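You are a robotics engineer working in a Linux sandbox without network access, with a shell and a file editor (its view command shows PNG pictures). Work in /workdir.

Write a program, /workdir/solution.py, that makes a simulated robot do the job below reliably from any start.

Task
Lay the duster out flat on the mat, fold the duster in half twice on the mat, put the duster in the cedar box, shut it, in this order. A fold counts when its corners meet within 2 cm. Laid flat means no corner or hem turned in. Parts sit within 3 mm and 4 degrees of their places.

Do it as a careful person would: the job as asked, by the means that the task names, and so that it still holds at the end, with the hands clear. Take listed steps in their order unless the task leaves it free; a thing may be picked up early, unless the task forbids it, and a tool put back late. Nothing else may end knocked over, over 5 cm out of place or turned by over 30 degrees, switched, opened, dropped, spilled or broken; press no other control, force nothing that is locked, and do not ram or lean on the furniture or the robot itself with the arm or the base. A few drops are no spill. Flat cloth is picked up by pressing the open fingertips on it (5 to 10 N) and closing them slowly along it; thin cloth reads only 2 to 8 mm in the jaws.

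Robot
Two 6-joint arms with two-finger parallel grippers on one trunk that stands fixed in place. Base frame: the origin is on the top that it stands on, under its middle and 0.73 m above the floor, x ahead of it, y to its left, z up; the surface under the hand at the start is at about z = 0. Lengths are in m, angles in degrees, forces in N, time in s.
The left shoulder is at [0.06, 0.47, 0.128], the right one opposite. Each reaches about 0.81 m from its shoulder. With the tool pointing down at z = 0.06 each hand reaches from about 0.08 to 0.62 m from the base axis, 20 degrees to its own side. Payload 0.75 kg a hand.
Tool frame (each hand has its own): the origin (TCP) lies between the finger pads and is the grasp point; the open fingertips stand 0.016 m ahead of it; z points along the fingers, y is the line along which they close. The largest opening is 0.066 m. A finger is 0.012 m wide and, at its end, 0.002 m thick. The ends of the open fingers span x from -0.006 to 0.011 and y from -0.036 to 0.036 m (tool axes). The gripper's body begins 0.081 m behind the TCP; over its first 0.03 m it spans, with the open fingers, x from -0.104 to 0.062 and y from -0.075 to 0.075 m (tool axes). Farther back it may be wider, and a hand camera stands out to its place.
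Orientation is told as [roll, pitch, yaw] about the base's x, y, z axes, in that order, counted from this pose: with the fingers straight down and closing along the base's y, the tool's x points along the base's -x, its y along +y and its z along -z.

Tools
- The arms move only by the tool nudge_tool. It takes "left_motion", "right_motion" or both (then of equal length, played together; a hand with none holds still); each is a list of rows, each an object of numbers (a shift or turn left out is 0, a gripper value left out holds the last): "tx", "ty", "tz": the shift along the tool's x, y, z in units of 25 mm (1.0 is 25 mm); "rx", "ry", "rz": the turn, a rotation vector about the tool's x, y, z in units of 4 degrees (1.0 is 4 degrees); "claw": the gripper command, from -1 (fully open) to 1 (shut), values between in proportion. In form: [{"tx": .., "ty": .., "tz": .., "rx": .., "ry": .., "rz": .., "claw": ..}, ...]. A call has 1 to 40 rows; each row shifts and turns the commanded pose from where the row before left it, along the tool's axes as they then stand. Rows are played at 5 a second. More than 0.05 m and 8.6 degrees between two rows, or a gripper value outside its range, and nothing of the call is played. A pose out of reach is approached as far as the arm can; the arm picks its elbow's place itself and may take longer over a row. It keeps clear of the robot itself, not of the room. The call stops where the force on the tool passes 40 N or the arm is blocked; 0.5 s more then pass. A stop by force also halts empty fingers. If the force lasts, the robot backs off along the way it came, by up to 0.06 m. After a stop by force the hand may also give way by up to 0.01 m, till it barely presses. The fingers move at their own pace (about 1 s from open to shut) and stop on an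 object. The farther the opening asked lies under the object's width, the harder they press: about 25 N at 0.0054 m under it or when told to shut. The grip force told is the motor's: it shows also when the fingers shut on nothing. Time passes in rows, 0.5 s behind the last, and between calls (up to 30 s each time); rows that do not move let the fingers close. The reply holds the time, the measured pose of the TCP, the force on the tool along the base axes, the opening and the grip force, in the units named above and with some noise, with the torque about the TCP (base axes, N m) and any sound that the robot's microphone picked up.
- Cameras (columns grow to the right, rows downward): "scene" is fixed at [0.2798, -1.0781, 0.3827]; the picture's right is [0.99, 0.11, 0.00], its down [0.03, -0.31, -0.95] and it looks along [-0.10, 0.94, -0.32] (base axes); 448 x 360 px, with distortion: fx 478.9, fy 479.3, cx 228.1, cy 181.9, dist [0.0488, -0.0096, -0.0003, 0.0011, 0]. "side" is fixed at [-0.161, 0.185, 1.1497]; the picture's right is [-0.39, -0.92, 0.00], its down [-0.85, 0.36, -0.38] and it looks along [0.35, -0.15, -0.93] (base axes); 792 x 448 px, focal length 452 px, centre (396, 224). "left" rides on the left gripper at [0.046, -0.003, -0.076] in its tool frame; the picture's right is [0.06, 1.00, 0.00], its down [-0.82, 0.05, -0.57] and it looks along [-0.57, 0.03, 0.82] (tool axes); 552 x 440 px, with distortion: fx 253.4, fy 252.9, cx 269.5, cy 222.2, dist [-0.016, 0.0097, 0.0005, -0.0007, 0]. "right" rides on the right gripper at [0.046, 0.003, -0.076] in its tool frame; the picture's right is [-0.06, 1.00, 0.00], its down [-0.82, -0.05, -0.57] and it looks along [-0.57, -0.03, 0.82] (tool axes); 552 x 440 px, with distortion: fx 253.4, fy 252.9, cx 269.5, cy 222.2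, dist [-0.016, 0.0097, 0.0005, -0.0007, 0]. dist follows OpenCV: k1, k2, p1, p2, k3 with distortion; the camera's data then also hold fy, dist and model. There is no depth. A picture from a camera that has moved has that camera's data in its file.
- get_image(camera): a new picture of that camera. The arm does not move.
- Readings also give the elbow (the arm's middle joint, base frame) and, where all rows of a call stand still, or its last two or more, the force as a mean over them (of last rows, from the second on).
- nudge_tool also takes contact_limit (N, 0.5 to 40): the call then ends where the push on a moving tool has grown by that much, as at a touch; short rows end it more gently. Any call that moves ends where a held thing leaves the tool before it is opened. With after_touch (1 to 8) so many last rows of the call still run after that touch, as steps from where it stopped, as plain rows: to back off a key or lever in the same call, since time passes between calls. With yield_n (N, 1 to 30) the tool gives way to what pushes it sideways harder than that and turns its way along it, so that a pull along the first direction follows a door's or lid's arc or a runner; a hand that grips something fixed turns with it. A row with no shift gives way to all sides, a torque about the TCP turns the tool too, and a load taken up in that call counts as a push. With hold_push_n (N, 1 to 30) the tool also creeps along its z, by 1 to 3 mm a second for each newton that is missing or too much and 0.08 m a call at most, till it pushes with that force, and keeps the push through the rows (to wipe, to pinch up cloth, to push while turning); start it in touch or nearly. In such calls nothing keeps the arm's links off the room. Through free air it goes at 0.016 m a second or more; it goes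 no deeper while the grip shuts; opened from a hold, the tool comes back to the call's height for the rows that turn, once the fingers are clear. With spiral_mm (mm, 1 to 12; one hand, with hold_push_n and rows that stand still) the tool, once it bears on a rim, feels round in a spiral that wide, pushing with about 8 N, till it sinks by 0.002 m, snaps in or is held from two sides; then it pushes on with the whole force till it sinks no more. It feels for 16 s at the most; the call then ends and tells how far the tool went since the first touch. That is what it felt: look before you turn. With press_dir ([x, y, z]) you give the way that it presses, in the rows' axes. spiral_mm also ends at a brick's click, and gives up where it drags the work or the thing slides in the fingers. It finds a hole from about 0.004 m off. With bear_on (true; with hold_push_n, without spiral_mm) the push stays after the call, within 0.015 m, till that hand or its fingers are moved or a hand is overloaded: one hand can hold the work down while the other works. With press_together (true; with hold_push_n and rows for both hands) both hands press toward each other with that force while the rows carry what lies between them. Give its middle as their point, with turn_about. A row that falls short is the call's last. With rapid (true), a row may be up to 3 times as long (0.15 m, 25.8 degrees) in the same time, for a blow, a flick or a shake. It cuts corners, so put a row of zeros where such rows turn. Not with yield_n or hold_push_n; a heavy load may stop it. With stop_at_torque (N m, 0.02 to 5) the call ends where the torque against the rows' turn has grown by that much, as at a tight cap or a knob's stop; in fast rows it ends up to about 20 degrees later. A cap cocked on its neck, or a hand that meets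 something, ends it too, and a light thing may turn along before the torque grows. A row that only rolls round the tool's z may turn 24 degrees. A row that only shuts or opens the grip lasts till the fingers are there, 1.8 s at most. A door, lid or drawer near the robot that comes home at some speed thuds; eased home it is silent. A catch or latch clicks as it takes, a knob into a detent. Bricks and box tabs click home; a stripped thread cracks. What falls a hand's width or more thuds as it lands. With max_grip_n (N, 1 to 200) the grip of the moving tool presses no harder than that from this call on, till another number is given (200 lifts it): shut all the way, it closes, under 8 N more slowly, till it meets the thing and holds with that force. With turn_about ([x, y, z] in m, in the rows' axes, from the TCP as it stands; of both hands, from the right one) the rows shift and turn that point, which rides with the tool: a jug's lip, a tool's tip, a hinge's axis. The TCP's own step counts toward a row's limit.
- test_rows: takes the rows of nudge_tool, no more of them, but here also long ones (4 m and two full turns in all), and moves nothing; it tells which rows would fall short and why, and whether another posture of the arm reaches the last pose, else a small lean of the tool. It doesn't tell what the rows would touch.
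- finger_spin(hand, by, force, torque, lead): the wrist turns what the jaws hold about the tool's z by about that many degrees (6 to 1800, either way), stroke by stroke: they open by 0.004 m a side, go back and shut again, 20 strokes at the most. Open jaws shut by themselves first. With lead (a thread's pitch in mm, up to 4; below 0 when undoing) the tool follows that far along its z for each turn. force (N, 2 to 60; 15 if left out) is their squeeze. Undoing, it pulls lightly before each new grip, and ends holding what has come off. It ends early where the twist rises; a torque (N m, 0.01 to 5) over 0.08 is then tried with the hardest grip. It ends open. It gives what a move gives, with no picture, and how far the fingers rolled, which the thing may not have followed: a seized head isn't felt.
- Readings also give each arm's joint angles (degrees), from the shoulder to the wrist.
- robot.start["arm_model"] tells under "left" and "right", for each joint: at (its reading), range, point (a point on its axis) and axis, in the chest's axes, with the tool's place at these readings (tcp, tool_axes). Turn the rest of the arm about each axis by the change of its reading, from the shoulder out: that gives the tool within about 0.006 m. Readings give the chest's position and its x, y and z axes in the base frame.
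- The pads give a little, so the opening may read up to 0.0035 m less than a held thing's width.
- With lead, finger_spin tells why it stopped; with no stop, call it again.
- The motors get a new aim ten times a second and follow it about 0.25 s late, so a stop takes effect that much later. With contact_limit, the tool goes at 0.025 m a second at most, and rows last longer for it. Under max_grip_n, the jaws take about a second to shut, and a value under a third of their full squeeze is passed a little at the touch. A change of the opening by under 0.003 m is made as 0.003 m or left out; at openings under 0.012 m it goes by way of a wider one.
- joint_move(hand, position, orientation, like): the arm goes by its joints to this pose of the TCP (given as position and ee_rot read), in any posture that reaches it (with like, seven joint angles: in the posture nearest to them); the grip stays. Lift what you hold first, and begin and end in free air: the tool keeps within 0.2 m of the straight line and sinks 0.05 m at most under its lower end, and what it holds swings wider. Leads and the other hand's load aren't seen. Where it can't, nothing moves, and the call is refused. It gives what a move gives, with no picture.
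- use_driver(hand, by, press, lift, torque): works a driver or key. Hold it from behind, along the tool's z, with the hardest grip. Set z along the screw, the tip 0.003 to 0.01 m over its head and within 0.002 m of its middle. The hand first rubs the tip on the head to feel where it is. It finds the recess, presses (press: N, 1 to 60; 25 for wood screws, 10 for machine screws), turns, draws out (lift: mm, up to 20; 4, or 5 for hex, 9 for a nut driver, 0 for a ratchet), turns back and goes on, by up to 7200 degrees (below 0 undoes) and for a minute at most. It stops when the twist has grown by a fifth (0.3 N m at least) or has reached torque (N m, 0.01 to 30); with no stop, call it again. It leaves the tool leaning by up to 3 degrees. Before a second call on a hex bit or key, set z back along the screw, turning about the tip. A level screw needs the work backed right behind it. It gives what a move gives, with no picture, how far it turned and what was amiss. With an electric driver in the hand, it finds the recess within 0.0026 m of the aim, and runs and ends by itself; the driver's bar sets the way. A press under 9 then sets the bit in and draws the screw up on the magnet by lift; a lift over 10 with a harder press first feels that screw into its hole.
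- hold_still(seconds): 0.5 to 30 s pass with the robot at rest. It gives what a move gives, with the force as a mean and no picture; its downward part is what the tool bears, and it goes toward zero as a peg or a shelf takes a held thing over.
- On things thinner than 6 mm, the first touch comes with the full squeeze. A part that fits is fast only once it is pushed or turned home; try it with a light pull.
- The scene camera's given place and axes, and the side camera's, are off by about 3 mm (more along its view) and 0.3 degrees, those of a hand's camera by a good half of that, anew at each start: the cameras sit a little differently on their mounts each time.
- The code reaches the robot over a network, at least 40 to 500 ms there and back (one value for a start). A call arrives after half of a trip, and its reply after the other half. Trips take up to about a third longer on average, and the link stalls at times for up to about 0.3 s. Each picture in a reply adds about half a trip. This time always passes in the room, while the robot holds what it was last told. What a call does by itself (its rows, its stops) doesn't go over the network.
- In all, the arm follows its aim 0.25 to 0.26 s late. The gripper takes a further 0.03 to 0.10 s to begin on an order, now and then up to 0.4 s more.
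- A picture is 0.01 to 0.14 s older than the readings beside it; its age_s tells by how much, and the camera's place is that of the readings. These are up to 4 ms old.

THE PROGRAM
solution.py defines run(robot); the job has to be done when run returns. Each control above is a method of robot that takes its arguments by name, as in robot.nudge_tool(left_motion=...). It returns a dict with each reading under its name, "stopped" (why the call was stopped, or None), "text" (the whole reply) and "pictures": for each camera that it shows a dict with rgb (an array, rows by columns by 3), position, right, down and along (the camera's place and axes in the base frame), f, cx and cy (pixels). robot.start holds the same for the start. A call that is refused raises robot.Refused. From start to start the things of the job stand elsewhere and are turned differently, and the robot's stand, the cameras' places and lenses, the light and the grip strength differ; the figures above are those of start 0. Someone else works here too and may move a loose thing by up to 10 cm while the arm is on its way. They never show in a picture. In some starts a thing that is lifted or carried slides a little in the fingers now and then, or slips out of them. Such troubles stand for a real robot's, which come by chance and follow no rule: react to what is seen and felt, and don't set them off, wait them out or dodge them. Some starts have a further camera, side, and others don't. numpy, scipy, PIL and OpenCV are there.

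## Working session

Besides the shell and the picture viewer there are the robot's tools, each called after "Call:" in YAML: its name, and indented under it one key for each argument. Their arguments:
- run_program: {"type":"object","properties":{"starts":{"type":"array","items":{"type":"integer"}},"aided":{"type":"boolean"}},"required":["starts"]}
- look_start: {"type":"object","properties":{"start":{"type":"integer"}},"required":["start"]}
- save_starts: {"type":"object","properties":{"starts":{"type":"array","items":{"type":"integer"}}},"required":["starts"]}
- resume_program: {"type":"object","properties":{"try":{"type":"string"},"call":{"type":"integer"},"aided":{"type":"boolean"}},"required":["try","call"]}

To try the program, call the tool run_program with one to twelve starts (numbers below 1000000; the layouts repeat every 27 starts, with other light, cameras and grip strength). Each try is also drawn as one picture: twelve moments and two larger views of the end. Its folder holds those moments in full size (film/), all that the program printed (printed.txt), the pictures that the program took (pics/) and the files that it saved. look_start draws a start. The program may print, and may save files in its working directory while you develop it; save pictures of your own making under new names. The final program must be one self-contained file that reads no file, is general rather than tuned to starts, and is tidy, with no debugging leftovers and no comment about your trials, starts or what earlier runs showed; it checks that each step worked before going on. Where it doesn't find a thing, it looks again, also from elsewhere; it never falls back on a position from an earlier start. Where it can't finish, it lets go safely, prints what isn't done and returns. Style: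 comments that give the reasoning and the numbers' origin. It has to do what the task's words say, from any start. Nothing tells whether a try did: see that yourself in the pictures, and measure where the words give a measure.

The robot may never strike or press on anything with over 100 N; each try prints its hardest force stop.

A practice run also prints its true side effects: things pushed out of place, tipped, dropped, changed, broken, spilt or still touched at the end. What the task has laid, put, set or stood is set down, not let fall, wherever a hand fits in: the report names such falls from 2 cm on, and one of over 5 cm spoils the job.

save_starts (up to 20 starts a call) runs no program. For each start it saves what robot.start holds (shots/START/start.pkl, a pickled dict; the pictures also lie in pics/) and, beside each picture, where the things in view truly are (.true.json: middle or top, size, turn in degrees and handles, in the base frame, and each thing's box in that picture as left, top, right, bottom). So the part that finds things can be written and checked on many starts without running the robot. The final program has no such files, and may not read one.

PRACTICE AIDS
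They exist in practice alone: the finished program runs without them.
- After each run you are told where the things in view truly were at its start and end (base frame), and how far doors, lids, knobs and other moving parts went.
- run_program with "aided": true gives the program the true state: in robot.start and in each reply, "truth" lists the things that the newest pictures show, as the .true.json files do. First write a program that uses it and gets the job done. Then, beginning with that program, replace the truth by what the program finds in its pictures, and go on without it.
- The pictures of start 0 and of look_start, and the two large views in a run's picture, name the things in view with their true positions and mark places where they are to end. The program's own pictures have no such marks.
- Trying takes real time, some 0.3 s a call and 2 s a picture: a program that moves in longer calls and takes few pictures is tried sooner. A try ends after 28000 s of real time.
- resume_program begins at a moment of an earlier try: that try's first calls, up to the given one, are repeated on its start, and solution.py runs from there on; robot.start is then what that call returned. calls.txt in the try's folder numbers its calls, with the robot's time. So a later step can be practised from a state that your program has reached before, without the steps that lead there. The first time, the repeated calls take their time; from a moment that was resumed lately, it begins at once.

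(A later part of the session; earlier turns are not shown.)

```bash
cd /workdir; cat src/10_base* src/20_arm*
```

```text
import itertools
import re

import cv2
import numpy as np
from scipy import ndimage
from scipy.optimize import least_squares

# ---------------------------------------------------------------- geometry

UP = np.array([0.0, 0.0, 1.0])
FINGERS_DOWN = np.diag([-1.0, 1.0, -1.0])   # the tool's axes at roll = pitch = yaw = 0
TIP_AHEAD = 0.016                           # fingertips ahead of the TCP
FULL_OPENING = 0.066


class Trouble(Exception):
    """A step cannot be carried out as planned."""


def vec(*parts):
    return np.hstack(parts).astype(float)


def norm(v):
    return float(np.linalg.norm(v))


def unit(v):
    return np.asarray(v, float) / max(norm(v), 1e-12)


def heading(degrees):
    return vec(np.cos(np.radians(degrees)), np.sin(np.radians(degrees)))


def bearing(v):
    return float(np.degrees(np.arctan2(v[1], v[0])))


def across(v):
    """The level vector a quarter turn to the left of v."""
    return vec(-v[1], v[0])


def wrap(angle, period=360.0):
    return (angle + period / 2) % period - period / 2


def rotation(rotvec):
    return cv2.Rodrigues(np.asarray(rotvec, float))[0]


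def rotvec_of(R):
    axis = 0.5 * vec(R[2, 1] - R[1, 2], R[0, 2] - R[2, 0], R[1, 0] - R[0, 1])
    cosine = (np.trace(R) - 1) / 2
    if cosine < -0.99:
        return cv2.Rodrigues(np.ascontiguousarray(R))[0].ravel()
    return unit(axis) * np.arctan2(norm(axis), cosine)


def spin(axis, degrees):
    return rotation(np.eye(3)["xyz".index(axis)] * np.radians(degrees))


def pose_of(position, R):
    T = np.eye(4)
    T[:3, :3], T[:3, 3] = R, position
    return T


def inverse(T):
    return pose_of(-T[:3, :3].T @ T[:3, 3], T[:3, :3].T)


def shifted(T, by):
    return pose_of(T[:3, 3] + by, T[:3, :3])


def between(A, B, share):
    turn = rotvec_of(A[:3, :3].T @ B[:3, :3])
    return pose_of(A[:3, 3] + share * (B[:3, 3] - A[:3, 3]), A[:3, :3] @ rotation(share * turn))


def attitude(yaw, lean=0.0):
    """Fingers down, closing across the yaw, leaning toward the yaw: both tips stay level."""
    return spin("z", yaw) @ spin("y", -lean) @ FINGERS_DOWN


def tip_pose(point, R):
    """The TCP's pose that puts the fingertips at this point."""
    return pose_of(point - TIP_AHEAD * R[:, 2], R)


def tip_of(T):
    return T[:3, 3] + TIP_AHEAD * T[:3, 2]
# ---------------------------------------------------------------- the arms

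# Spread of an arm's errors: six joint offsets (rad), then the shift of its foot, the shift of
# its camera on the mount (m) and the camera's turn (rad).  The sizes are those of the data sheet:
# some millimetres and 2 to 6 degrees at the tool, mostly from the light wrist joints.
ERROR_SPREAD = vec(np.radians([0.5, 0.5, 0.5, 2.5, 2.5, 3.5]), [0.006] * 3, [0.002] * 3,
                   np.radians([0.2] * 3))

# A hand as three boxes in its tool's axes: the fingers' rail, the bracket with the camera, the wrist.
# The robot's own check of its rows leaves the bracket out, so two hands are kept apart here.
HAND_PARTS = np.array([[(-0.05, -0.076, -0.105), (0.03, 0.076, -0.075)],
                       [(-0.124, -0.025, -0.145), (0.062, 0.025, -0.085)],
                       [(-0.05, -0.04, -0.2), (0.05, 0.04, -0.1)]])
HAND = np.vstack([list(itertools.product(*np.linspace(low, high, 5).T)) for low, high in HAND_PARTS])
HANDS_APART = 0.012


def placed(points, T):
    return points @ T[:3, :3].T + T[:3, 3]


def hands_gap(A, B):
    points = np.vstack([placed(HAND, inverse(A) @ B), placed(HAND, inverse(B) @ A)])[:, None]
    outside = np.maximum(np.maximum(HAND_PARTS[:, 0] - points, points - HAND_PARTS[:, 1]), 0)
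    return np.linalg.norm(outside, axis=2).min()


class Arm:
    """One arm: its readings, its kinematics and its calibration.

    Poses are true ones, in the frame that the mat's grid fixes, unless they are called 'read'.
    """

    def __init__(self, name, start):
        model = start["arm_model"][name]
        chest = pose_of(start["chest position"], np.array(start["chest axes"]).T)
        self.name = name
        self.joints = [i for i, axis in enumerate(model["axis"]) if any(axis)]
        self.axes = [unit(chest[:3, :3] @ model["axis"][i]) for i in self.joints]
        self.points = [(chest @ vec(model["point"][i], 1))[:3] for i in self.joints]
        self.rest_angles = np.radians(model["at"])[self.joints]
        self.limits = np.radians(model["range"])[self.joints]
        left, _, right = np.linalg.svd(np.array(model["tool_axes"]).T)
        self.rest_pose = chest @ pose_of(model["tcp"], left @ right)
        self.shoulder = self.points[1]
        self.errors = np.zeros(len(ERROR_SPREAD))
        self.update(start)
        self.forget_command()
        self.view = self.grey = None        # its camera's last picture, and the mat's colour in it

    def update(self, reply):
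        roll, pitch, yaw = reply[self.name + "_ee_rot"]
        R = spin("z", yaw) @ spin("y", pitch) @ spin("x", roll) @ FINGERS_DOWN
        self.read_pose = pose_of(reply[self.name + "_position"], R)
        self.angles = np.radians(reply[self.name + "_joint angles"])[self.joints]
        self.width, self.squeeze = reply[self.name + "_width"], reply[self.name + "_finger_force"]
        self.force = vec(reply.get(self.name + "_mean force", reply[self.name + "_ft_force"]))

    def forget_command(self):
        """After a stop or a regulated push the robot goes on from where the tool is."""
        self.command, self.command_angles = self.read_pose, self.angles

    def chain(self, angles):
        """The tool's pose at these joint angles, and the Jacobian there."""
        T, axes, points = np.eye(4), [], []
        for axis, point, change in zip(self.axes, self.points, angles - self.rest_angles):
            axes.append(T[:3, :3] @ axis)
            points.append(T[:3, :3] @ point + T[:3, 3])
            R = rotation(axis * change)
            T = T @ pose_of(point - R @ point, R)
        T = T @ self.rest_pose
        return T, np.hstack([np.cross(axes, T[:3, 3] - points), axes]).T

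    def pose_at(self, angles, errors=None):
        errors = self.errors if errors is None else errors
        return shifted(self.chain(angles + errors[:6])[0], errors[6:9])

    def correction(self, angles, errors=None):
        """What turns a read pose at these joint readings into the true one."""
        return self.pose_at(angles, errors) @ inverse(self.chain(angles)[0])

    def camera_pose(self, angles, told, errors=None):
        errors = self.errors if errors is None else errors
        return self.correction(angles, errors) @ told @ pose_of(errors[9:12], rotation(errors[12:]))

    @property
    def pose(self):
        return self.correction(self.angles) @ self.read_pose

    @property
    def aim(self):
        return self.correction(self.command_angles) @ self.command

    @property
    def tip(self):
        return tip_of(self.pose)

    def solve(self, pose, near=None, margin=2.0):
        """Joint readings that truly give this pose, or None if it is out of reach."""
        goal = shifted(pose, -self.errors[6:9])
        if near is None:
            near = self.posture_toward(pose)
        angles = near + self.errors[:6]
        for _ in range(40):
            T, J = self.chain(angles)
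            miss = vec(goal[:3, 3] - T[:3, 3], rotvec_of(goal[:3, :3] @ T[:3, :3].T))
            if norm(miss) < 2e-5:
                angles = angles - self.errors[:6]
                room = np.minimum(angles - self.limits[:, 0], self.limits[:, 1] - angles)
                # A nearly straight elbow can neither feel nor hold a height.
                bent = angles[2] > np.radians(15 + margin)
                return angles if bent and room.min() > np.radians(margin) else None
            step = np.linalg.solve(J.T @ J + 1e-6 * np.eye(6), J.T @ miss)
            angles = angles + step * min(1.0, 0.4 / np.abs(step).max())
        return None

    def posture_toward(self, pose):
        """An elbow-up posture that faces this pose, as a first guess for solve."""
        facing = bearing(pose[:3, 3] - self.shoulder)
        roll = wrap(bearing(pose[:3, 1]) - 90 - facing)
        sense = np.sign(self.axes[0][2])
        return np.radians([sense * facing, 15, 90, 0, 75, -sense * roll])

    def reaches(self, pose, margin=6.0):
        return self.solve(pose, margin=margin) is not None

    def toward(self, point, R):
        """The fingertips at this point, leaning outward from R as far as the reach calls for."""
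        axis = -vec(across(unit((point - self.shoulder)[:2])), 0)
        for lean in range(0, 58, 3):
            pose = tip_pose(point, rotation(axis * np.radians(lean)) @ R)
            if self.reaches(pose):
                return pose
        raise Trouble(f"the {self.name} arm does not reach {np.round(point, 3)}")

    def rows(self, track):
        """Rows for a list of (pose, opening), and the command that they leave."""
        rows, command, angles = [], self.command, self.command_angles
        for pose, opening in track:
            solved = None if pose is None else self.solve(pose, angles, margin=-10.0)
            angles = angles if solved is None else solved
            goal = command if pose is None else inverse(self.correction(angles)) @ pose
            step = inverse(command) @ goal
            amounts = vec(step[:3, 3] / 0.025, np.degrees(rotvec_of(step[:3, :3])) / 4)
            rows.append(dict(zip(("tx", "ty", "tz", "rx", "ry", "rz"), amounts.round(5).tolist())))
            if opening is not None:
                rows[-1]["claw"] = float(np.clip(1 - 2 * opening / FULL_OPENING, -1, 1))
            command = goal
        return rows, command, angles


class Rig:
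    """Both arms and the cameras."""

    ROWS_PER_SECOND = 5
    MOST_ROWS = 40

    def __init__(self, robot):
        self.robot, self.time = robot, 0.0
        self.left, self.right = Arm("left", robot.start), Arm("right", robot.start)
        self.arms = (self.left, self.right)
        for arm in self.arms:
            self.look(arm)

    def other(self, arm):
        return self.left if arm is self.right else self.right

    def play(self, tracks, **options):
        """Plays {arm: [(pose or None, opening or None), ...]}; tells why it stopped, or None."""
        count = max(len(track) for track in tracks.values())
        tracks = {arm: track + [(None, None)] * (count - len(track)) for arm, track in tracks.items()}
        for first in range(0, count, self.MOST_ROWS):
            plans = {arm: arm.rows(track[first:first + self.MOST_ROWS]) for arm, track in tracks.items()}
            motions = {arm.name + "_motion": plan[0] for arm, plan in plans.items()}
            try:
                reply = self.robot.nudge_tool(**motions, **options)
            except self.robot.Refused as refusal:
                raise Trouble(f"a move was refused: {refusal}")
            self.time = reply["t"]
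            for arm in self.arms:
                arm.update(reply)
            # Near the mast the robot may hold a hand back by a few millimetres, which cloth forgives.
            short = [float(way) + 0.001 * float(turn)
                     for way, turn in re.findall(r"short by ([\d.]+) m and ([\d.]+) degrees", reply["text"])]
            stopped = reply["stopped"] or ("out of reach" if max(short, default=0) > 0.011 else None)
            for arm, (_, command, angles) in plans.items():
                arm.command, arm.command_angles = command, angles
                if stopped or short or "hold_push_n" in options:
                    arm.forget_command()
            if stopped:
                return stopped
        return None

    def move(self, ways, speed=0.18, opening=None, **options):
        """Moves {arm: pose or list of poses} in step along straight lines, easing in and out."""
        ways = {arm: [arm.aim] + (way if isinstance(way, list) else [way]) for arm, way in ways.items()}
        # 38 degrees a second stays under the 8.6 degrees that a plain row may turn.
        times, turn_rate = [0.0], np.radians(76 if options.get("rapid") else 38)
        for leg in range(len(next(iter(ways.values()))) - 1):
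            steps = [inverse(way[leg]) @ way[leg + 1] for way in ways.values()]
            needs = [max(norm(step[:3, 3]) / speed, norm(rotvec_of(step[:3, :3])) / turn_rate) for step in steps]
            times.append(times[-1] + max(1e-4, *needs))
        count = int(np.ceil(times[-1] * self.ROWS_PER_SECOND + 1.5))
        pace = np.minimum(1, np.minimum(np.arange(count) + 1, count - np.arange(count)) / 2)
        moments = np.cumsum(pace) / pace.sum() * times[-1]
        places = np.interp(moments, times, np.arange(len(times)))
        legs = np.minimum(places.astype(int), len(times) - 2)
        tracks = {arm: [(between(way[leg], way[leg + 1], place - leg), opening)
                        for leg, place in zip(legs, places)] for arm, way in ways.items()}
        return self.play(tracks, **options)

    @staticmethod
    def ways(stages):
        """Each arm's poses in a list of {arm: pose}; an arm that a stage leaves out waits."""
        ways = {arm: [arm.aim] for stage in stages for arm in stage}
        for stage in stages:
            for arm, way in ways.items():
                way.append(stage.get(arm, way[-1]))
        return {arm: way[1:] for arm, way in ways.items()}

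    def follow(self, stages, **options):
        return self.move(self.ways(stages), **options)

    def route(self, goals):
        """Stages to {arm: pose} along straight lines in the joints, which never wind a wrist up."""
        ends = {arm: arm.solve(pose) for arm, pose in goals.items()}
        if any(end is None for end in ends.values()):
            raise Trouble("a pose is out of reach")
        return [{arm: arm.pose_at(arm.command_angles + (end - arm.command_angles) * share)
                 for arm, end in ends.items()} for share in (0.25, 0.5, 0.75)] + [goals]

    def travel(self, goals, opening=FULL_OPENING):
        """Takes empty hands through free air."""
        stopped = self.follow(self.route(goals), speed=0.24, opening=opening)
        if stopped:
            raise Trouble(f"a hand was stopped on its way: {stopped}")

    def allows(self, stages):
        """Whether the arms get through a list of {arm: pose} without meeting the robot itself."""
        if not all(arm.reaches(pose, margin=1.0) for stage in stages for arm, pose in stage.items()):
            return False
        pair = {arm: arm.aim for arm in self.arms}
        for stage in stages:
            before, pair = pair, {**pair, **stage}
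            for share in (0.5, 1.0):
                if hands_gap(*(between(before[arm], pair[arm], share) for arm in self.arms)) < HANDS_APART:
                    return False
        motions = {arm.name + "_motion": arm.rows([(pose, None) for pose in way])[0]
                   for arm, way in self.ways(stages).items()}
        try:
            return "short" not in self.robot.test_rows(**motions)["text"]
        except self.robot.Refused:
            return False

    def settle(self, goals, within=0.0015, tries=3):
        """Friction leaves the soft joints short of their aim: aims past it by what is missing."""
        for _ in range(tries):
            misses = {arm: (goal[:3, 3] - arm.pose[:3, 3], goal[:3, :3] @ arm.pose[:3, :3].T)
                      for arm, goal in goals.items()}
            if max(norm(shift) for shift, _ in misses.values()) > 0.025:
                raise Trouble("a hand is held back from its place")
            tracks = {arm: [(pose_of(arm.aim[:3, 3] + shift, turn @ arm.aim[:3, :3]), None), (None, None)]
                      for arm, (shift, turn) in misses.items()
                      if max(norm(shift), 0.2 * norm(rotvec_of(turn))) > within}
            if not tracks:
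                return
            self.play(tracks)

    def sink_toward(self, arm, goal, heights):
        """Comes down over a pose in steps, and puts right on each what the last one missed.

        A joint that turns back loses some millimetres to friction, so the hand never stops sinking.
        """
        for height in heights:
            miss = goal[:3, 3] + UP * height - arm.pose[:3, 3]
            turn = goal[:3, :3] @ arm.pose[:3, :3].T
            aim = pose_of(arm.aim[:3, 3] + vec(miss[:2], min(miss[2], -0.001)), turn @ arm.aim[:3, :3])
            if self.play({arm: [(between(arm.aim, aim, 0.6), None), (aim, None)] + [(None, None)] * 3}):
                return

    def jaws(self, arms, opening, rows=2, **options):
        return self.play({arm: [(None, opening)] * rows for arm in arms}, **options)

    def look(self, arm):
        picture = self.robot.get_image(camera=arm.name)["pictures"][arm.name]
        arm.view = View(picture, arm)
        return arm.view
```

```bash
cd /workdir; cat src/60_hands* src/70_flat*
```

```text
# ---------------------------------------------------------------- handling cloth

PINCH_PUSH = 7.0    # newtons; within the 5 to 10 that flat cloth calls for


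class Grip:
    """Where and how a hand pinches; 'slide' is the way it moves to keep one finger on its spot."""

    def __init__(self, spot, R, slide=(0.0, 0.0), floor=0.0):
        self.spot, self.R, self.slide, self.floor = vec(spot), R, vec(slide), floor

    def pose(self, height):
        return tip_pose(vec(self.spot, self.floor + height), self.R)

    def anchored(self):
        """The same grip, rolled by more than the wrist's error, so that the finger that stays is the lower."""
        return Grip(self.spot, rotation(vec(across(self.slide), 0) * np.radians(3)) @ self.R, self.slide, self.floor)

    def shut(self, bite):
        """The same grip once the fingers have closed."""
        return Grip(self.spot + self.slide * (bite - 0.008) / 2, self.R, self.slide, self.floor)

    def touch_height(self):
        """A leaning finger lands on a corner 8 mm from its middle; the cloth is 1 mm thick."""
        return self.floor + 0.001 + 0.008 * np.sqrt(1 - self.R[2, 2] ** 2)


def grips_at(arm, spot, closing, slide=(0.0, 0.0), floor=0.0, leans=None):
    """The ways to pinch here along this direction, with the easiest first."""
    facing = bearing(spot - arm.shoulder[:2])
    yaws = sorted((bearing(closing) + 90, bearing(closing) - 90), key=lambda yaw: abs(wrap(yaw - facing)))
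    for yaw in yaws:
        for lean in leans or (0, 10, -10, 20, -20, 30, -30, 38):
            grip = Grip(spot, attitude(yaw, lean), slide, floor)
            if all(arm.reaches(grip.pose(z)) for z in (0.0, 0.03)):
                yield grip
                break


def hold(arms, rows):
    return {arm: [(None, None)] * rows for arm in arms}


def approach(rig, poses):
    """The stages that bring hands down to {arm: pose} from 7 cm above."""
    above = {arm: arm.toward(tip_of(pose) + 0.07 * UP, pose[:3, :3]) for arm, pose in poses.items()}
    return rig.route(above) + [poses]


def hover(grips):
    return {arm: grip.pose(0.03) for arm, grip in grips.items()}


def come_to(rig, poses, opening):
    stopped = rig.follow(approach(rig, poses), speed=0.24, opening=opening)
    if stopped:
        raise Trouble(f"a hand was stopped on its way: {stopped}")
    rig.settle(poses, within=0.002, tries=1)


def touch_down(rig, grips, push):
    """Sets the hovering fingertips on their spots with this force.

    The joints' friction shows in the force, so it is counted from what it reads on the way down.
    """
    def sink(shifts, shares):
        rig.play({arm: [(shifted(arm.aim, shift * share), None) for share in shares] + [(None, None)] * 3
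                  for arm, shift in shifts.items()})

    sink({arm: UP * (grip.floor + 0.014 - arm.tip[2]) for arm, grip in grips.items()}, (0.4, 0.8, 1.0))
    # A stretched arm may have bounced back at the end, and then reads less than its 3 N or more.
    idle = {arm: max(arm.force[2], 3.0) for arm in grips}
    sink({arm: vec(0.8 * (grip.spot - arm.tip[:2]), grip.touch_height() - 0.001 - arm.tip[2])
          for arm, grip in grips.items()}, (0.6, 1.0))
    for _ in range(9):
        # The arm gives about 1 mm for 3 N; close to its shoulder it is twice as stiff.
        missing = {arm: push - arm.force[2] + idle[arm] for arm in grips}
        longest = {arm: 0.004 if arm.tip[2] > grip.touch_height() + 0.007 else 0.0016 for arm, grip in grips.items()}
        shifts = {arm: -UP * np.clip(lack / 2500, -0.001, longest[arm]) for arm, lack in missing.items()
                  if not -5 < lack < 1.5}
        if not shifts:
            break
        sink(shifts, (1.0,))


def pinch(rig, grips, bite):
    """Presses the open fingertips on the cloth and closes them slowly; True if all hands hold."""
    come_to(rig, hover(grips), bite)
    touch_down(rig, grips, PINCH_PUSH)
    aims = {arm: arm.aim for arm in grips}
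    # The pleat giving way between the fingers can end a call early, so it may take several.
    for _ in range(5):
        now = min(bite, max(arm.width for arm in grips))
        openings = vec(np.linspace(now, 0, 2 + int(now / 0.005))[1:], 0, 0)
        closed = (bite - np.maximum(openings - 0.003, 0.003)) / 2
        if not rig.play({arm: [(shifted(aims[arm], vec(grip.slide, 0) * way), opening)
                               for way, opening in zip(closed, openings)] for arm, grip in grips.items()}):
            break
    return holding(grips)


def beak(direction, tilt, side):
    """Fingers that point this way, tilted from the vertical, with one of them under the other."""
    return rotation(-vec(across(direction), 0) * np.radians(tilt)) @ attitude(bearing(direction) + side)


def skimming(place, R, opening, height):
    """A beak's pose with its lower fingertip at this height over a place."""
    return tip_pose(vec(place, height) + R[:, 1] * np.sign(R[2, 1]) * opening / 2, R)


def shut_beak(rig, arm):
    """The upper finger comes down on the lower one, which rises just enough to keep off the mat."""
    pose, wide = arm.aim, arm.width
    downward = -pose[:3, 1] * np.sign(pose[2, 1])
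    # The cloth giving way between the fingers can end a call early, so it may take several.
    for _ in range(3):
        openings = vec(np.linspace(min(arm.width, wide), 0, 8)[1:], 0, 0)
        if not rig.play({arm: [(shifted(pose, (downward / 2 + 0.1 * UP) * (wide - now)), now) for now in openings]}):
            break
    return holding([arm])


def scoop(rig, arm, start, end):
    """Brings a hovering beak down to one pose, runs its lower finger to the other and shuts it."""
    rig.move({arm: shifted(arm.aim, start[:3, 3] - arm.pose[:3, 3])}, speed=0.04)
    # The aim stays ahead of the hand by what friction holds it back.  It sinks no further, though:
    # a fingertip that bears on the mat digs in and jumps.
    if rig.move({arm: shifted(end, arm.aim[:3, 3] - start[:3, 3])}, speed=0.035):
        return False
    miss = (end[:3, 3] - arm.pose[:3, 3])[:2]
    if 0.004 < norm(miss) < 0.02:
        rig.move({arm: shifted(arm.aim, vec(0.8 * miss, 0))}, speed=0.035)
    return shut_beak(rig, arm)


def draw_out(rig, arms):
    """Opens the jaws a little and draws the fingers out of the cloth along their own length."""
    rig.play({arm: [(None, max(arm.width, 0.02))] * 4 for arm in arms})
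    rig.move({arm: shifted(arm.aim, -0.05 * arm.aim[:3, 2]) for arm in arms}, speed=0.06)


def holding(arms):
    """Empty jaws read 0 and a pleat of one layer about 2 mm."""
    return all(0.0008 < arm.width < 0.02 for arm in arms)


def at_height(arm, height):
    return arm.toward(vec(tip_of(arm.aim)[:2], height), arm.aim[:3, :3])


def rise(rig, arms, height=0.11):
    low = [arm for arm in arms if arm.tip[2] < height - 0.01]
    if low:
        rig.move({arm: at_height(arm, height) for arm in low}, speed=0.15)


def let_go(rig, arms, lowest=lambda place: 0.015, opening=0.04):
    """Sets down what the hands may hold, opens them and lifts them clear.

    Fingers that still press are eased off first: opening, they would dig in.
    """
    over = {arm: arm.tip[2] - lowest(arm.tip[:2]) for arm in arms}
    off = [arm for arm in arms if arm.tip[2] < 0.007 or (holding([arm]) and over[arm] > 0.015)]
    if off:
        rig.move({arm: at_height(arm, lowest(arm.tip[:2])) for arm in off})
    shut = [arm for arm in arms if arm.width < opening - 0.005]
    if shut:
        rig.jaws(shut, opening, rows=4)
    rise(rig, arms)


def smooth_and_let_go(rig, grips, bite):
    """Opens the fingers while they press lightly, which irons the pleat out again."""
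    rig.move({arm: shifted(arm.aim, UP * (Grip((0, 0), arm.pose[:3, :3]).touch_height() + 0.001 - arm.tip[2]))
              for arm in grips}, speed=0.04)
    openings = vec(0, 0, np.linspace(0.006, bite, int(bite / 0.007)), bite)
    rig.play({arm: [(shifted(arm.aim, vec(-grip.slide, abs(arm.aim[2, 1])) * opening / 2), opening)
                    for opening in openings]
              for arm, grip in grips.items()}, hold_push_n=3.5)
    rise(rig, grips)


def carried(grips, middle, height, turn=0.0, ahead=None):
    """The hands' poses with their pinches moved as one to this middle, and turned about it.

    The hands keep their lean, unless 'ahead' tells how far the fingers are to point forward.  Side
    by side, they then need 0.18 m between their pinches, and splay by what is missing of that.
    """
    before, poses = np.mean([grip.spot for grip in grips.values()], axis=0), {}
    for arm, grip in grips.items():
        out, R = spin("z", turn)[:2, :2] @ (grip.spot - before), spin("z", turn) @ grip.R
        if ahead is not None:
            yaw, splay = bearing(out * (out @ R[:2, 1])) - 90, max(0.0, 0.09 - norm(out)) / 0.07
            R = rotation(vec(across(unit(out)), 0) * splay) @ attitude(yaw, ahead * heading(yaw)[0])
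        poses[arm] = arm.toward(vec(middle + out, height), R)
    return poses


class Lay:
    """A plan: pinch, lift until the cloth hangs free, then lower it along a line so that it trails."""

    def __init__(self, grips, bite, hang, start, end, turn, ahead=None, drop=0.0):
        self.grips, self.bite, self.start, self.end = grips, bite, start, end
        grips = {arm: grip.shut(bite) for arm, grip in grips.items()}
        self.shut = {arm: grip.pose(0.005) for arm, grip in grips.items()}
        self.order = [self.grips]
        if len(grips) == 2 and hands_gap(*self.shut.values()) < HANDS_APART:
            # Where the hands would meet, the right one pinches first and leans out of the way.
            left, right = grips
            away = rotation(vec(across(unit(grips[right].spot - grips[left].spot)), 0) * np.radians(30))
            grips[right] = Grip(grips[right].spot, away @ grips[right].R, grips[right].slide)
            self.shut[right] = grips[right].pose(0.012)
            self.order = [{arm: self.grips[arm]} for arm in (right, left)]
        self.turned = {arm: Grip(grip.spot, grip.R, spin("z", turn)[:2, :2] @ grip.slide)
                       for arm, grip in grips.items()}
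        here = np.mean([grip.spot for grip in grips.values()], axis=0)
        top = hang + 0.025
        clear = min(top, 0.16)
        self.up = [carried(grips, here, 0.06), carried(grips, here, clear)]
        self.up += [carried(grips, here + (start - here) * share, clear + (top - clear) * min(1, 2 * share),
                            turn * share, None if ahead is None or share < 0.5 else 0)
                    for share in (0.2, 0.4, 0.6, 0.8, 1.0)]
        # The way is longer than the drop.  What is to spare drags the hem just after it has
        # touched, so that it points backward before the rest comes down on it.
        top -= drop
        spare = max(0.0, norm(end - start) - top)
        heights = vec(top, top - 0.03, np.linspace(top - 0.06, 0.035, 4), 0.012)
        ways = top - heights + spare * vec(0, 0.2 + 0.2 * (drop > 0), 0.7, 0.8, 0.9, 1.0, 1.0)
        self.down = [carried(grips, start + (end - start) * share, height, turn, ahead and ahead * share ** 2)
                     for share, height in zip(ways / ways[-1], heights)]

    def stages(self, rig):
        stages = []
        for grips in self.order:
            stages += approach(rig, hover(grips)) + [{arm: grip.pose(-0.003) for arm, grip in grips.items()},
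                                                     {arm: self.shut[arm] for arm in grips}]
        return stages + self.up + self.down

    def take(self, rig):
        *first, last = self.order
        for grips in first:
            if not pinch(rig, grips, self.bite) or rig.move({arm: self.shut[arm] for arm in grips}):
                return False
        return pinch(rig, last, self.bite) and holding(self.grips)

    def carry(self, rig, speed=0.12):
        """True if the cloth stayed in all hands until it lay."""
        if rig.follow(self.up, speed=min(speed, 0.16)) or not holding(self.grips):
            return False
        if speed < 0.24:
            rig.play(hold(self.grips, 3))       # the swing dies down
            return not rig.follow(self.down, speed=speed) and holding(self.grips)
        # A stretched arm hangs up to 2 cm low, and a hem that still lay on the mat would be rolled under.
        rig.play({arm: [(shifted(arm.aim, UP * (pose[2, 3] - arm.pose[2, 3]) * share), None) for share in (0.5, 1, 1)]
                  for arm, pose in self.up[-1].items()})
        return not (rig.follow(self.down[1:-1], speed=speed, rapid=True) or rig.follow(self.down[-1:], speed=0.1))


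class Wipe:
    """A plan: drag shut fingertips over the cloth; strokes are {arm: (grip, shift)}."""

    def __init__(self, strokes):
        self.grips = {arm: grip for arm, (grip, _) in strokes.items()}
        self.shifts = {arm: vec(shift, 0) for arm, (_, shift) in strokes.items()}

    def stages(self, rig):
        return approach(rig, hover(self.grips)) + [
            {arm: shifted(grip.pose(0.005), share * self.shifts[arm]) for arm, grip in self.grips.items()}
            for share in (0, 1)]

    def carry(self, rig):
        come_to(rig, hover(self.grips), 0.0)
        touch_down(rig, self.grips, 3.5)
        shares = vec(0, np.linspace(0, 1, int(max(map(norm, self.shifts.values())) / 0.006) + 2))
        rig.play({arm: [(shifted(arm.aim, shift * share), None) for share in shares]
                  for arm, shift in self.shifts.items()}, hold_push_n=3.5)
        rise(rig, self.grips)


class Iron:
    """A plan: shut fingertips land inside a curled corner and open until the outer one stands on its tip.

    That turns the corner out, but a curl has set into the cloth and would rise again.  So the
    fingers then close a little: the hump between them bends the cloth the other way.
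    """

    BACK = 0.018    # how far they close; a tighter hump would set as well

    def __init__(self, arm, grip, opening):
        self.arm, self.grip, self.opening = arm, grip, opening
        self.grips, self.outward = {arm: grip.anchored()}, vec(-grip.slide, 0)

    def stages(self, rig):
        opened = shifted(self.grip.pose(0.005), self.outward * self.opening / 2)
        return approach(rig, hover(self.grips)) + [{self.arm: opened}]

    def carry(self, rig):
        arm = self.arm
        come_to(rig, hover(self.grips), 0.0)
        touch_down(rig, self.grips, 3.5)
        rig.play({arm: [(shifted(arm.aim, self.outward * opening / 2), opening)
                        for opening in vec(0, np.linspace(0.006, self.opening, 7), self.opening)]}, hold_push_n=4)
        # Rolled back and 2 mm lower, the outer finger bears as hard as the inner one.
        level = self.grip.R @ self.grips[arm].R.T @ arm.aim[:3, :3]
        rig.move({arm: pose_of(arm.aim[:3, 3] - 0.002 * UP, level)}, speed=0.03)
        rig.play({arm: [(shifted(arm.aim, -self.outward * way / 2), self.opening - way)
                        for way in self.BACK * vec(np.linspace(0, 1, 5), 1, 1)]})
        rise(rig, [arm])


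def clears(stages, wooden):
    """Whether the hands keep over the height of the box wherever it may stand."""
    hand = np.vstack([HAND, [(0, y, TIP_AHEAD) for y in (-0.02, 0.02)]])
    points = np.vstack([placed(hand, pose) for stage in stages for pose in stage.values()])
    return not np.any(wooden(points[:, :2]) & (points[:, 2] < BOX_RIM + 0.006))


def first_feasible(rig, makers, wooden=None):
    """The first plan that the arms can carry out; each maker builds one or raises Trouble."""
    for make in makers:
        try:
            plan = make()
            stages = plan.stages(rig)
        except Trouble:
            continue
        if (wooden is None or clears(stages, wooden)) and rig.allows(stages):
            return plan
    return None
# ---------------------------------------------------------------- plans for laying the duster out

# Where two pinches lie close together, the hands get past each other by leaning in opposite ways.
LEAN_PAIRS = ((None, None), ((25,), (-25,)), ((25,), (25,)), ((-25,), (25,)), ((35,), (35,)), ((35,), (-25,)))
MOST_TURN = 115     # of a cloth that hangs from both hands; beyond it the arms would cross


def corner_spot(outline, index, inset, aside=0.0):
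    """A spot this far inside a corner of the rim, and the direction that leads in."""
    corner = outline.rim[index]
    near = outline.chart.places[outline.mask]
    inward = unit(near[np.linalg.norm(near - corner, axis=1) < 0.07].mean(0) - corner)
    return corner + inset * inward + aside * across(inward), inward


def one_handed(arm, spot, inward, place, floor=0.0):
    """Plans that hang the cloth from one pinch and draw it across the mat from left to right."""
    start, end = place + vec(0.06, 0.2), place + vec(0.05, -0.08 if side_of(arm) > 0 else -0.21)
    for turn in (wrap(90 - bearing(inward)), 0.0):
        for grip in grips_at(arm, spot, across(inward), floor=floor):
            yield lambda: Lay({arm: grip}, 0.05, 0.35, start, end, turn)


def lays_by_a_corner(rig, outline, place, skew):
    """One hand hangs the cloth by a corner: the corner across from it then trails."""
    angles = outline.angles(0.07)
    corners = sorted(outline.corners(), key=lambda i: angles[i] + 300 * norm(outline.rim[i] - place))
    for spot, inward in [corner_spot(outline, i, 0.042) for i in corners] + [(outline.middle, vec(0, -1))]:
        for arm in sorted(rig.arms, key=lambda arm: norm(spot - arm.shoulder[:2])):
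            yield from one_handed(arm, spot, heading(bearing(inward) + skew), place)


def lays_from_anywhere(rig, outline, place, chance):
    """Where the corners give no hold, any spot well inside the rim will stir the heap."""
    spots = outline.chart.places[outline.depth > min(0.03, 0.8 * outline.depth.max())]
    for spot in chance.choice(spots, 6):
        for arm in sorted(rig.arms, key=lambda arm: norm(spot - arm.shoulder[:2])):
            yield from one_handed(arm, spot, heading(chance.uniform(0, 180)), place)


def two_handed(rig, ends, place, hang, bite, outward=True, trailing=None):
    """Plans for two pinches given as (spot, closing, slide), laid away from the robot or toward it.

    The cloth is to end on the side of the pinches that 'trailing' points to now, or on either.
    """
    options = [(wrap(90 - bearing(left[0] - right[0])), left, right) for left, right in (ends, ends[::-1])]
    for turn, left, right in sorted(options, key=lambda option: abs(option[0])):
        if abs(turn) > MOST_TURN or (trailing is not None and (heading(bearing(trailing) + turn)[0] < 0) != outward):
            continue
        # Toward the robot the lay ends close to the mast, so the hands lean away from it.
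        for short, leans in itertools.product((0.0, 0.015, 0.03), LEAN_PAIRS):
            start, end = (place + vec(x, 0) for x in ((-0.08 + short, 0.2 - short) if outward
                                                      else (0.24, 0.005 - SIDE / 2 + short)))
            ahead = None if trailing is None else 0 if outward else -18
            for grips in itertools.product(*(grips_at(arm, *spot, leans=lean)
                                             for arm, spot, lean in zip(rig.arms, (left, right), leans))):
                yield lambda: Lay(dict(zip(rig.arms, grips)), bite, hang, start, end, turn, ahead)


def lays_by_a_hem(rig, outline, place, first, last, outward, flip, deep):
    """Both hands take a hem by its ends and close along it; with 'flip' they lay it the other side up.

    Right at the edge a pinch takes all layers.  A deep one, farther in, takes the uppermost alone.
    """
    run = outline.stretch_of_rim(first, last)
    along = unit(run[-1] - run[0])
    bite, insets, ends = 0.036 if deep else 0.044, (0.026, 0.02) if deep else (0.012, 0.016), []
    for points, way in ((run, along), (run[::-1], -along)):
        # Both fingertips have to land on the cloth, also where the corner is pointed.
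        for steps, inset in itertools.product(range(20 if deep else 14, 32), insets):
            skew = wrap(bearing(points[steps + 11] - points[steps - 11]) - bearing(way))
            closing = heading(bearing(way) + np.clip(skew, -10, 10))
            spot = points[steps] + inset * across(along)
            if outline.inside([spot + closing * bite / 2, spot - closing * bite / 2]).min() > 0.0055:
                break
        ends.append((spot, closing, way * (not deep)))
    return two_handed(rig, ends, place, 0.245, bite, outward, across(-along if flip else along))


def lays_by_both_ends(rig, outline, place, skew):
    """Both hands take the points farthest apart, which leaves the two other corners hanging.

    One pinch sits beside the line between them, so that those corners do not cover each other.
    """
    gaps = np.linalg.norm(outline.rim[:, None] - outline.rim, axis=2)
    tips = sorted(np.unravel_index(gaps.argmax(), gaps.shape), key=lambda i: outline.angles(0.05)[i])
    along = unit(outline.rim[tips[1]] - outline.rim[tips[0]])
    narrow = corner_spot(outline, tips[0], 0.04)[0]
    for aside in (0.028, -0.028, 0.018, -0.018, 0.0):
        broad = corner_spot(outline, tips[1], 0.035 + abs(aside), aside)[0]
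        if outline.inside([broad + across(along) * side for side in (0.022, -0.022)]).min() > 0.004:
            break
    ends = [(spot, heading(bearing(along) + 90 + skew), (0, 0)) for spot in (narrow, broad)]
    return two_handed(rig, ends, place, 0.225, 0.05)


def wipes(rig, strokes):
    """Plans for two strokes given as (spot, shift); if it can, the left hand takes the one nearer to it."""
    def ways(arm, spot, shift, closing):
        farthest = max((spot, spot + shift), key=lambda place: norm(place - arm.shoulder[:2]))
        return [(arm, (Grip(spot, grip.R), shift)) for grip in grips_at(arm, farthest, closing)]

    pair = sorted(strokes, key=lambda stroke: norm(stroke[0] - rig.left.shoulder[:2]))
    for order, closing in itertools.product((pair, pair[::-1]), (vec(0, 1), vec(1, 1), vec(1, -1), vec(1, 0))):
        for both in itertools.product(*(ways(arm, *stroke, closing) for arm, stroke in zip(rig.arms, order))):
            yield lambda: Wipe(dict(both))


def slides(rig, quad, shift):
    """Both hands draw the open cloth along by the side that leads, which also smooths it."""
    lead = np.argmax((quad.corners + np.roll(quad.corners, -1, 0)) @ shift)
    first, last = quad.corners[lead], quad.corners[(lead + 1) % 4]
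    along = unit(last - first)
    shift = shift + 0.007 * unit(shift)     # the soft joints give that much before the cloth moves
    # They part by what ripples have taken from that side's length.
    apart = along * max(0.0, SIDE - norm(last - first)) / 2
    return wipes(rig, [(first + 0.04 * along + 0.035 * across(along), shift - apart),
                       (last - 0.04 * along + 0.035 * across(along), shift + apart)])


def irons(rig, quad, index):
    """A corner that has curled over onto the cloth stays so when the cloth hangs: it is ironed outward."""
    corner = quad.corners[index]
    inward = unit(quad.middle - corner)
    # The curl's tip lies twice as far in as its bend, and the fingers land 14 mm beyond it.
    way = np.clip(0.014 + 2 * quad.blunt[index], 0.058, FULL_OPENING + 0.006)
    for arm in sorted(rig.arms, key=lambda arm: norm(corner - arm.shoulder[:2])):
        for leans in (None, (20,), (-20,)):
            for grip in grips_at(arm, corner + way * inward, inward, inward, leans=leans):
                yield lambda: Iron(arm, grip, way - 0.006)
```

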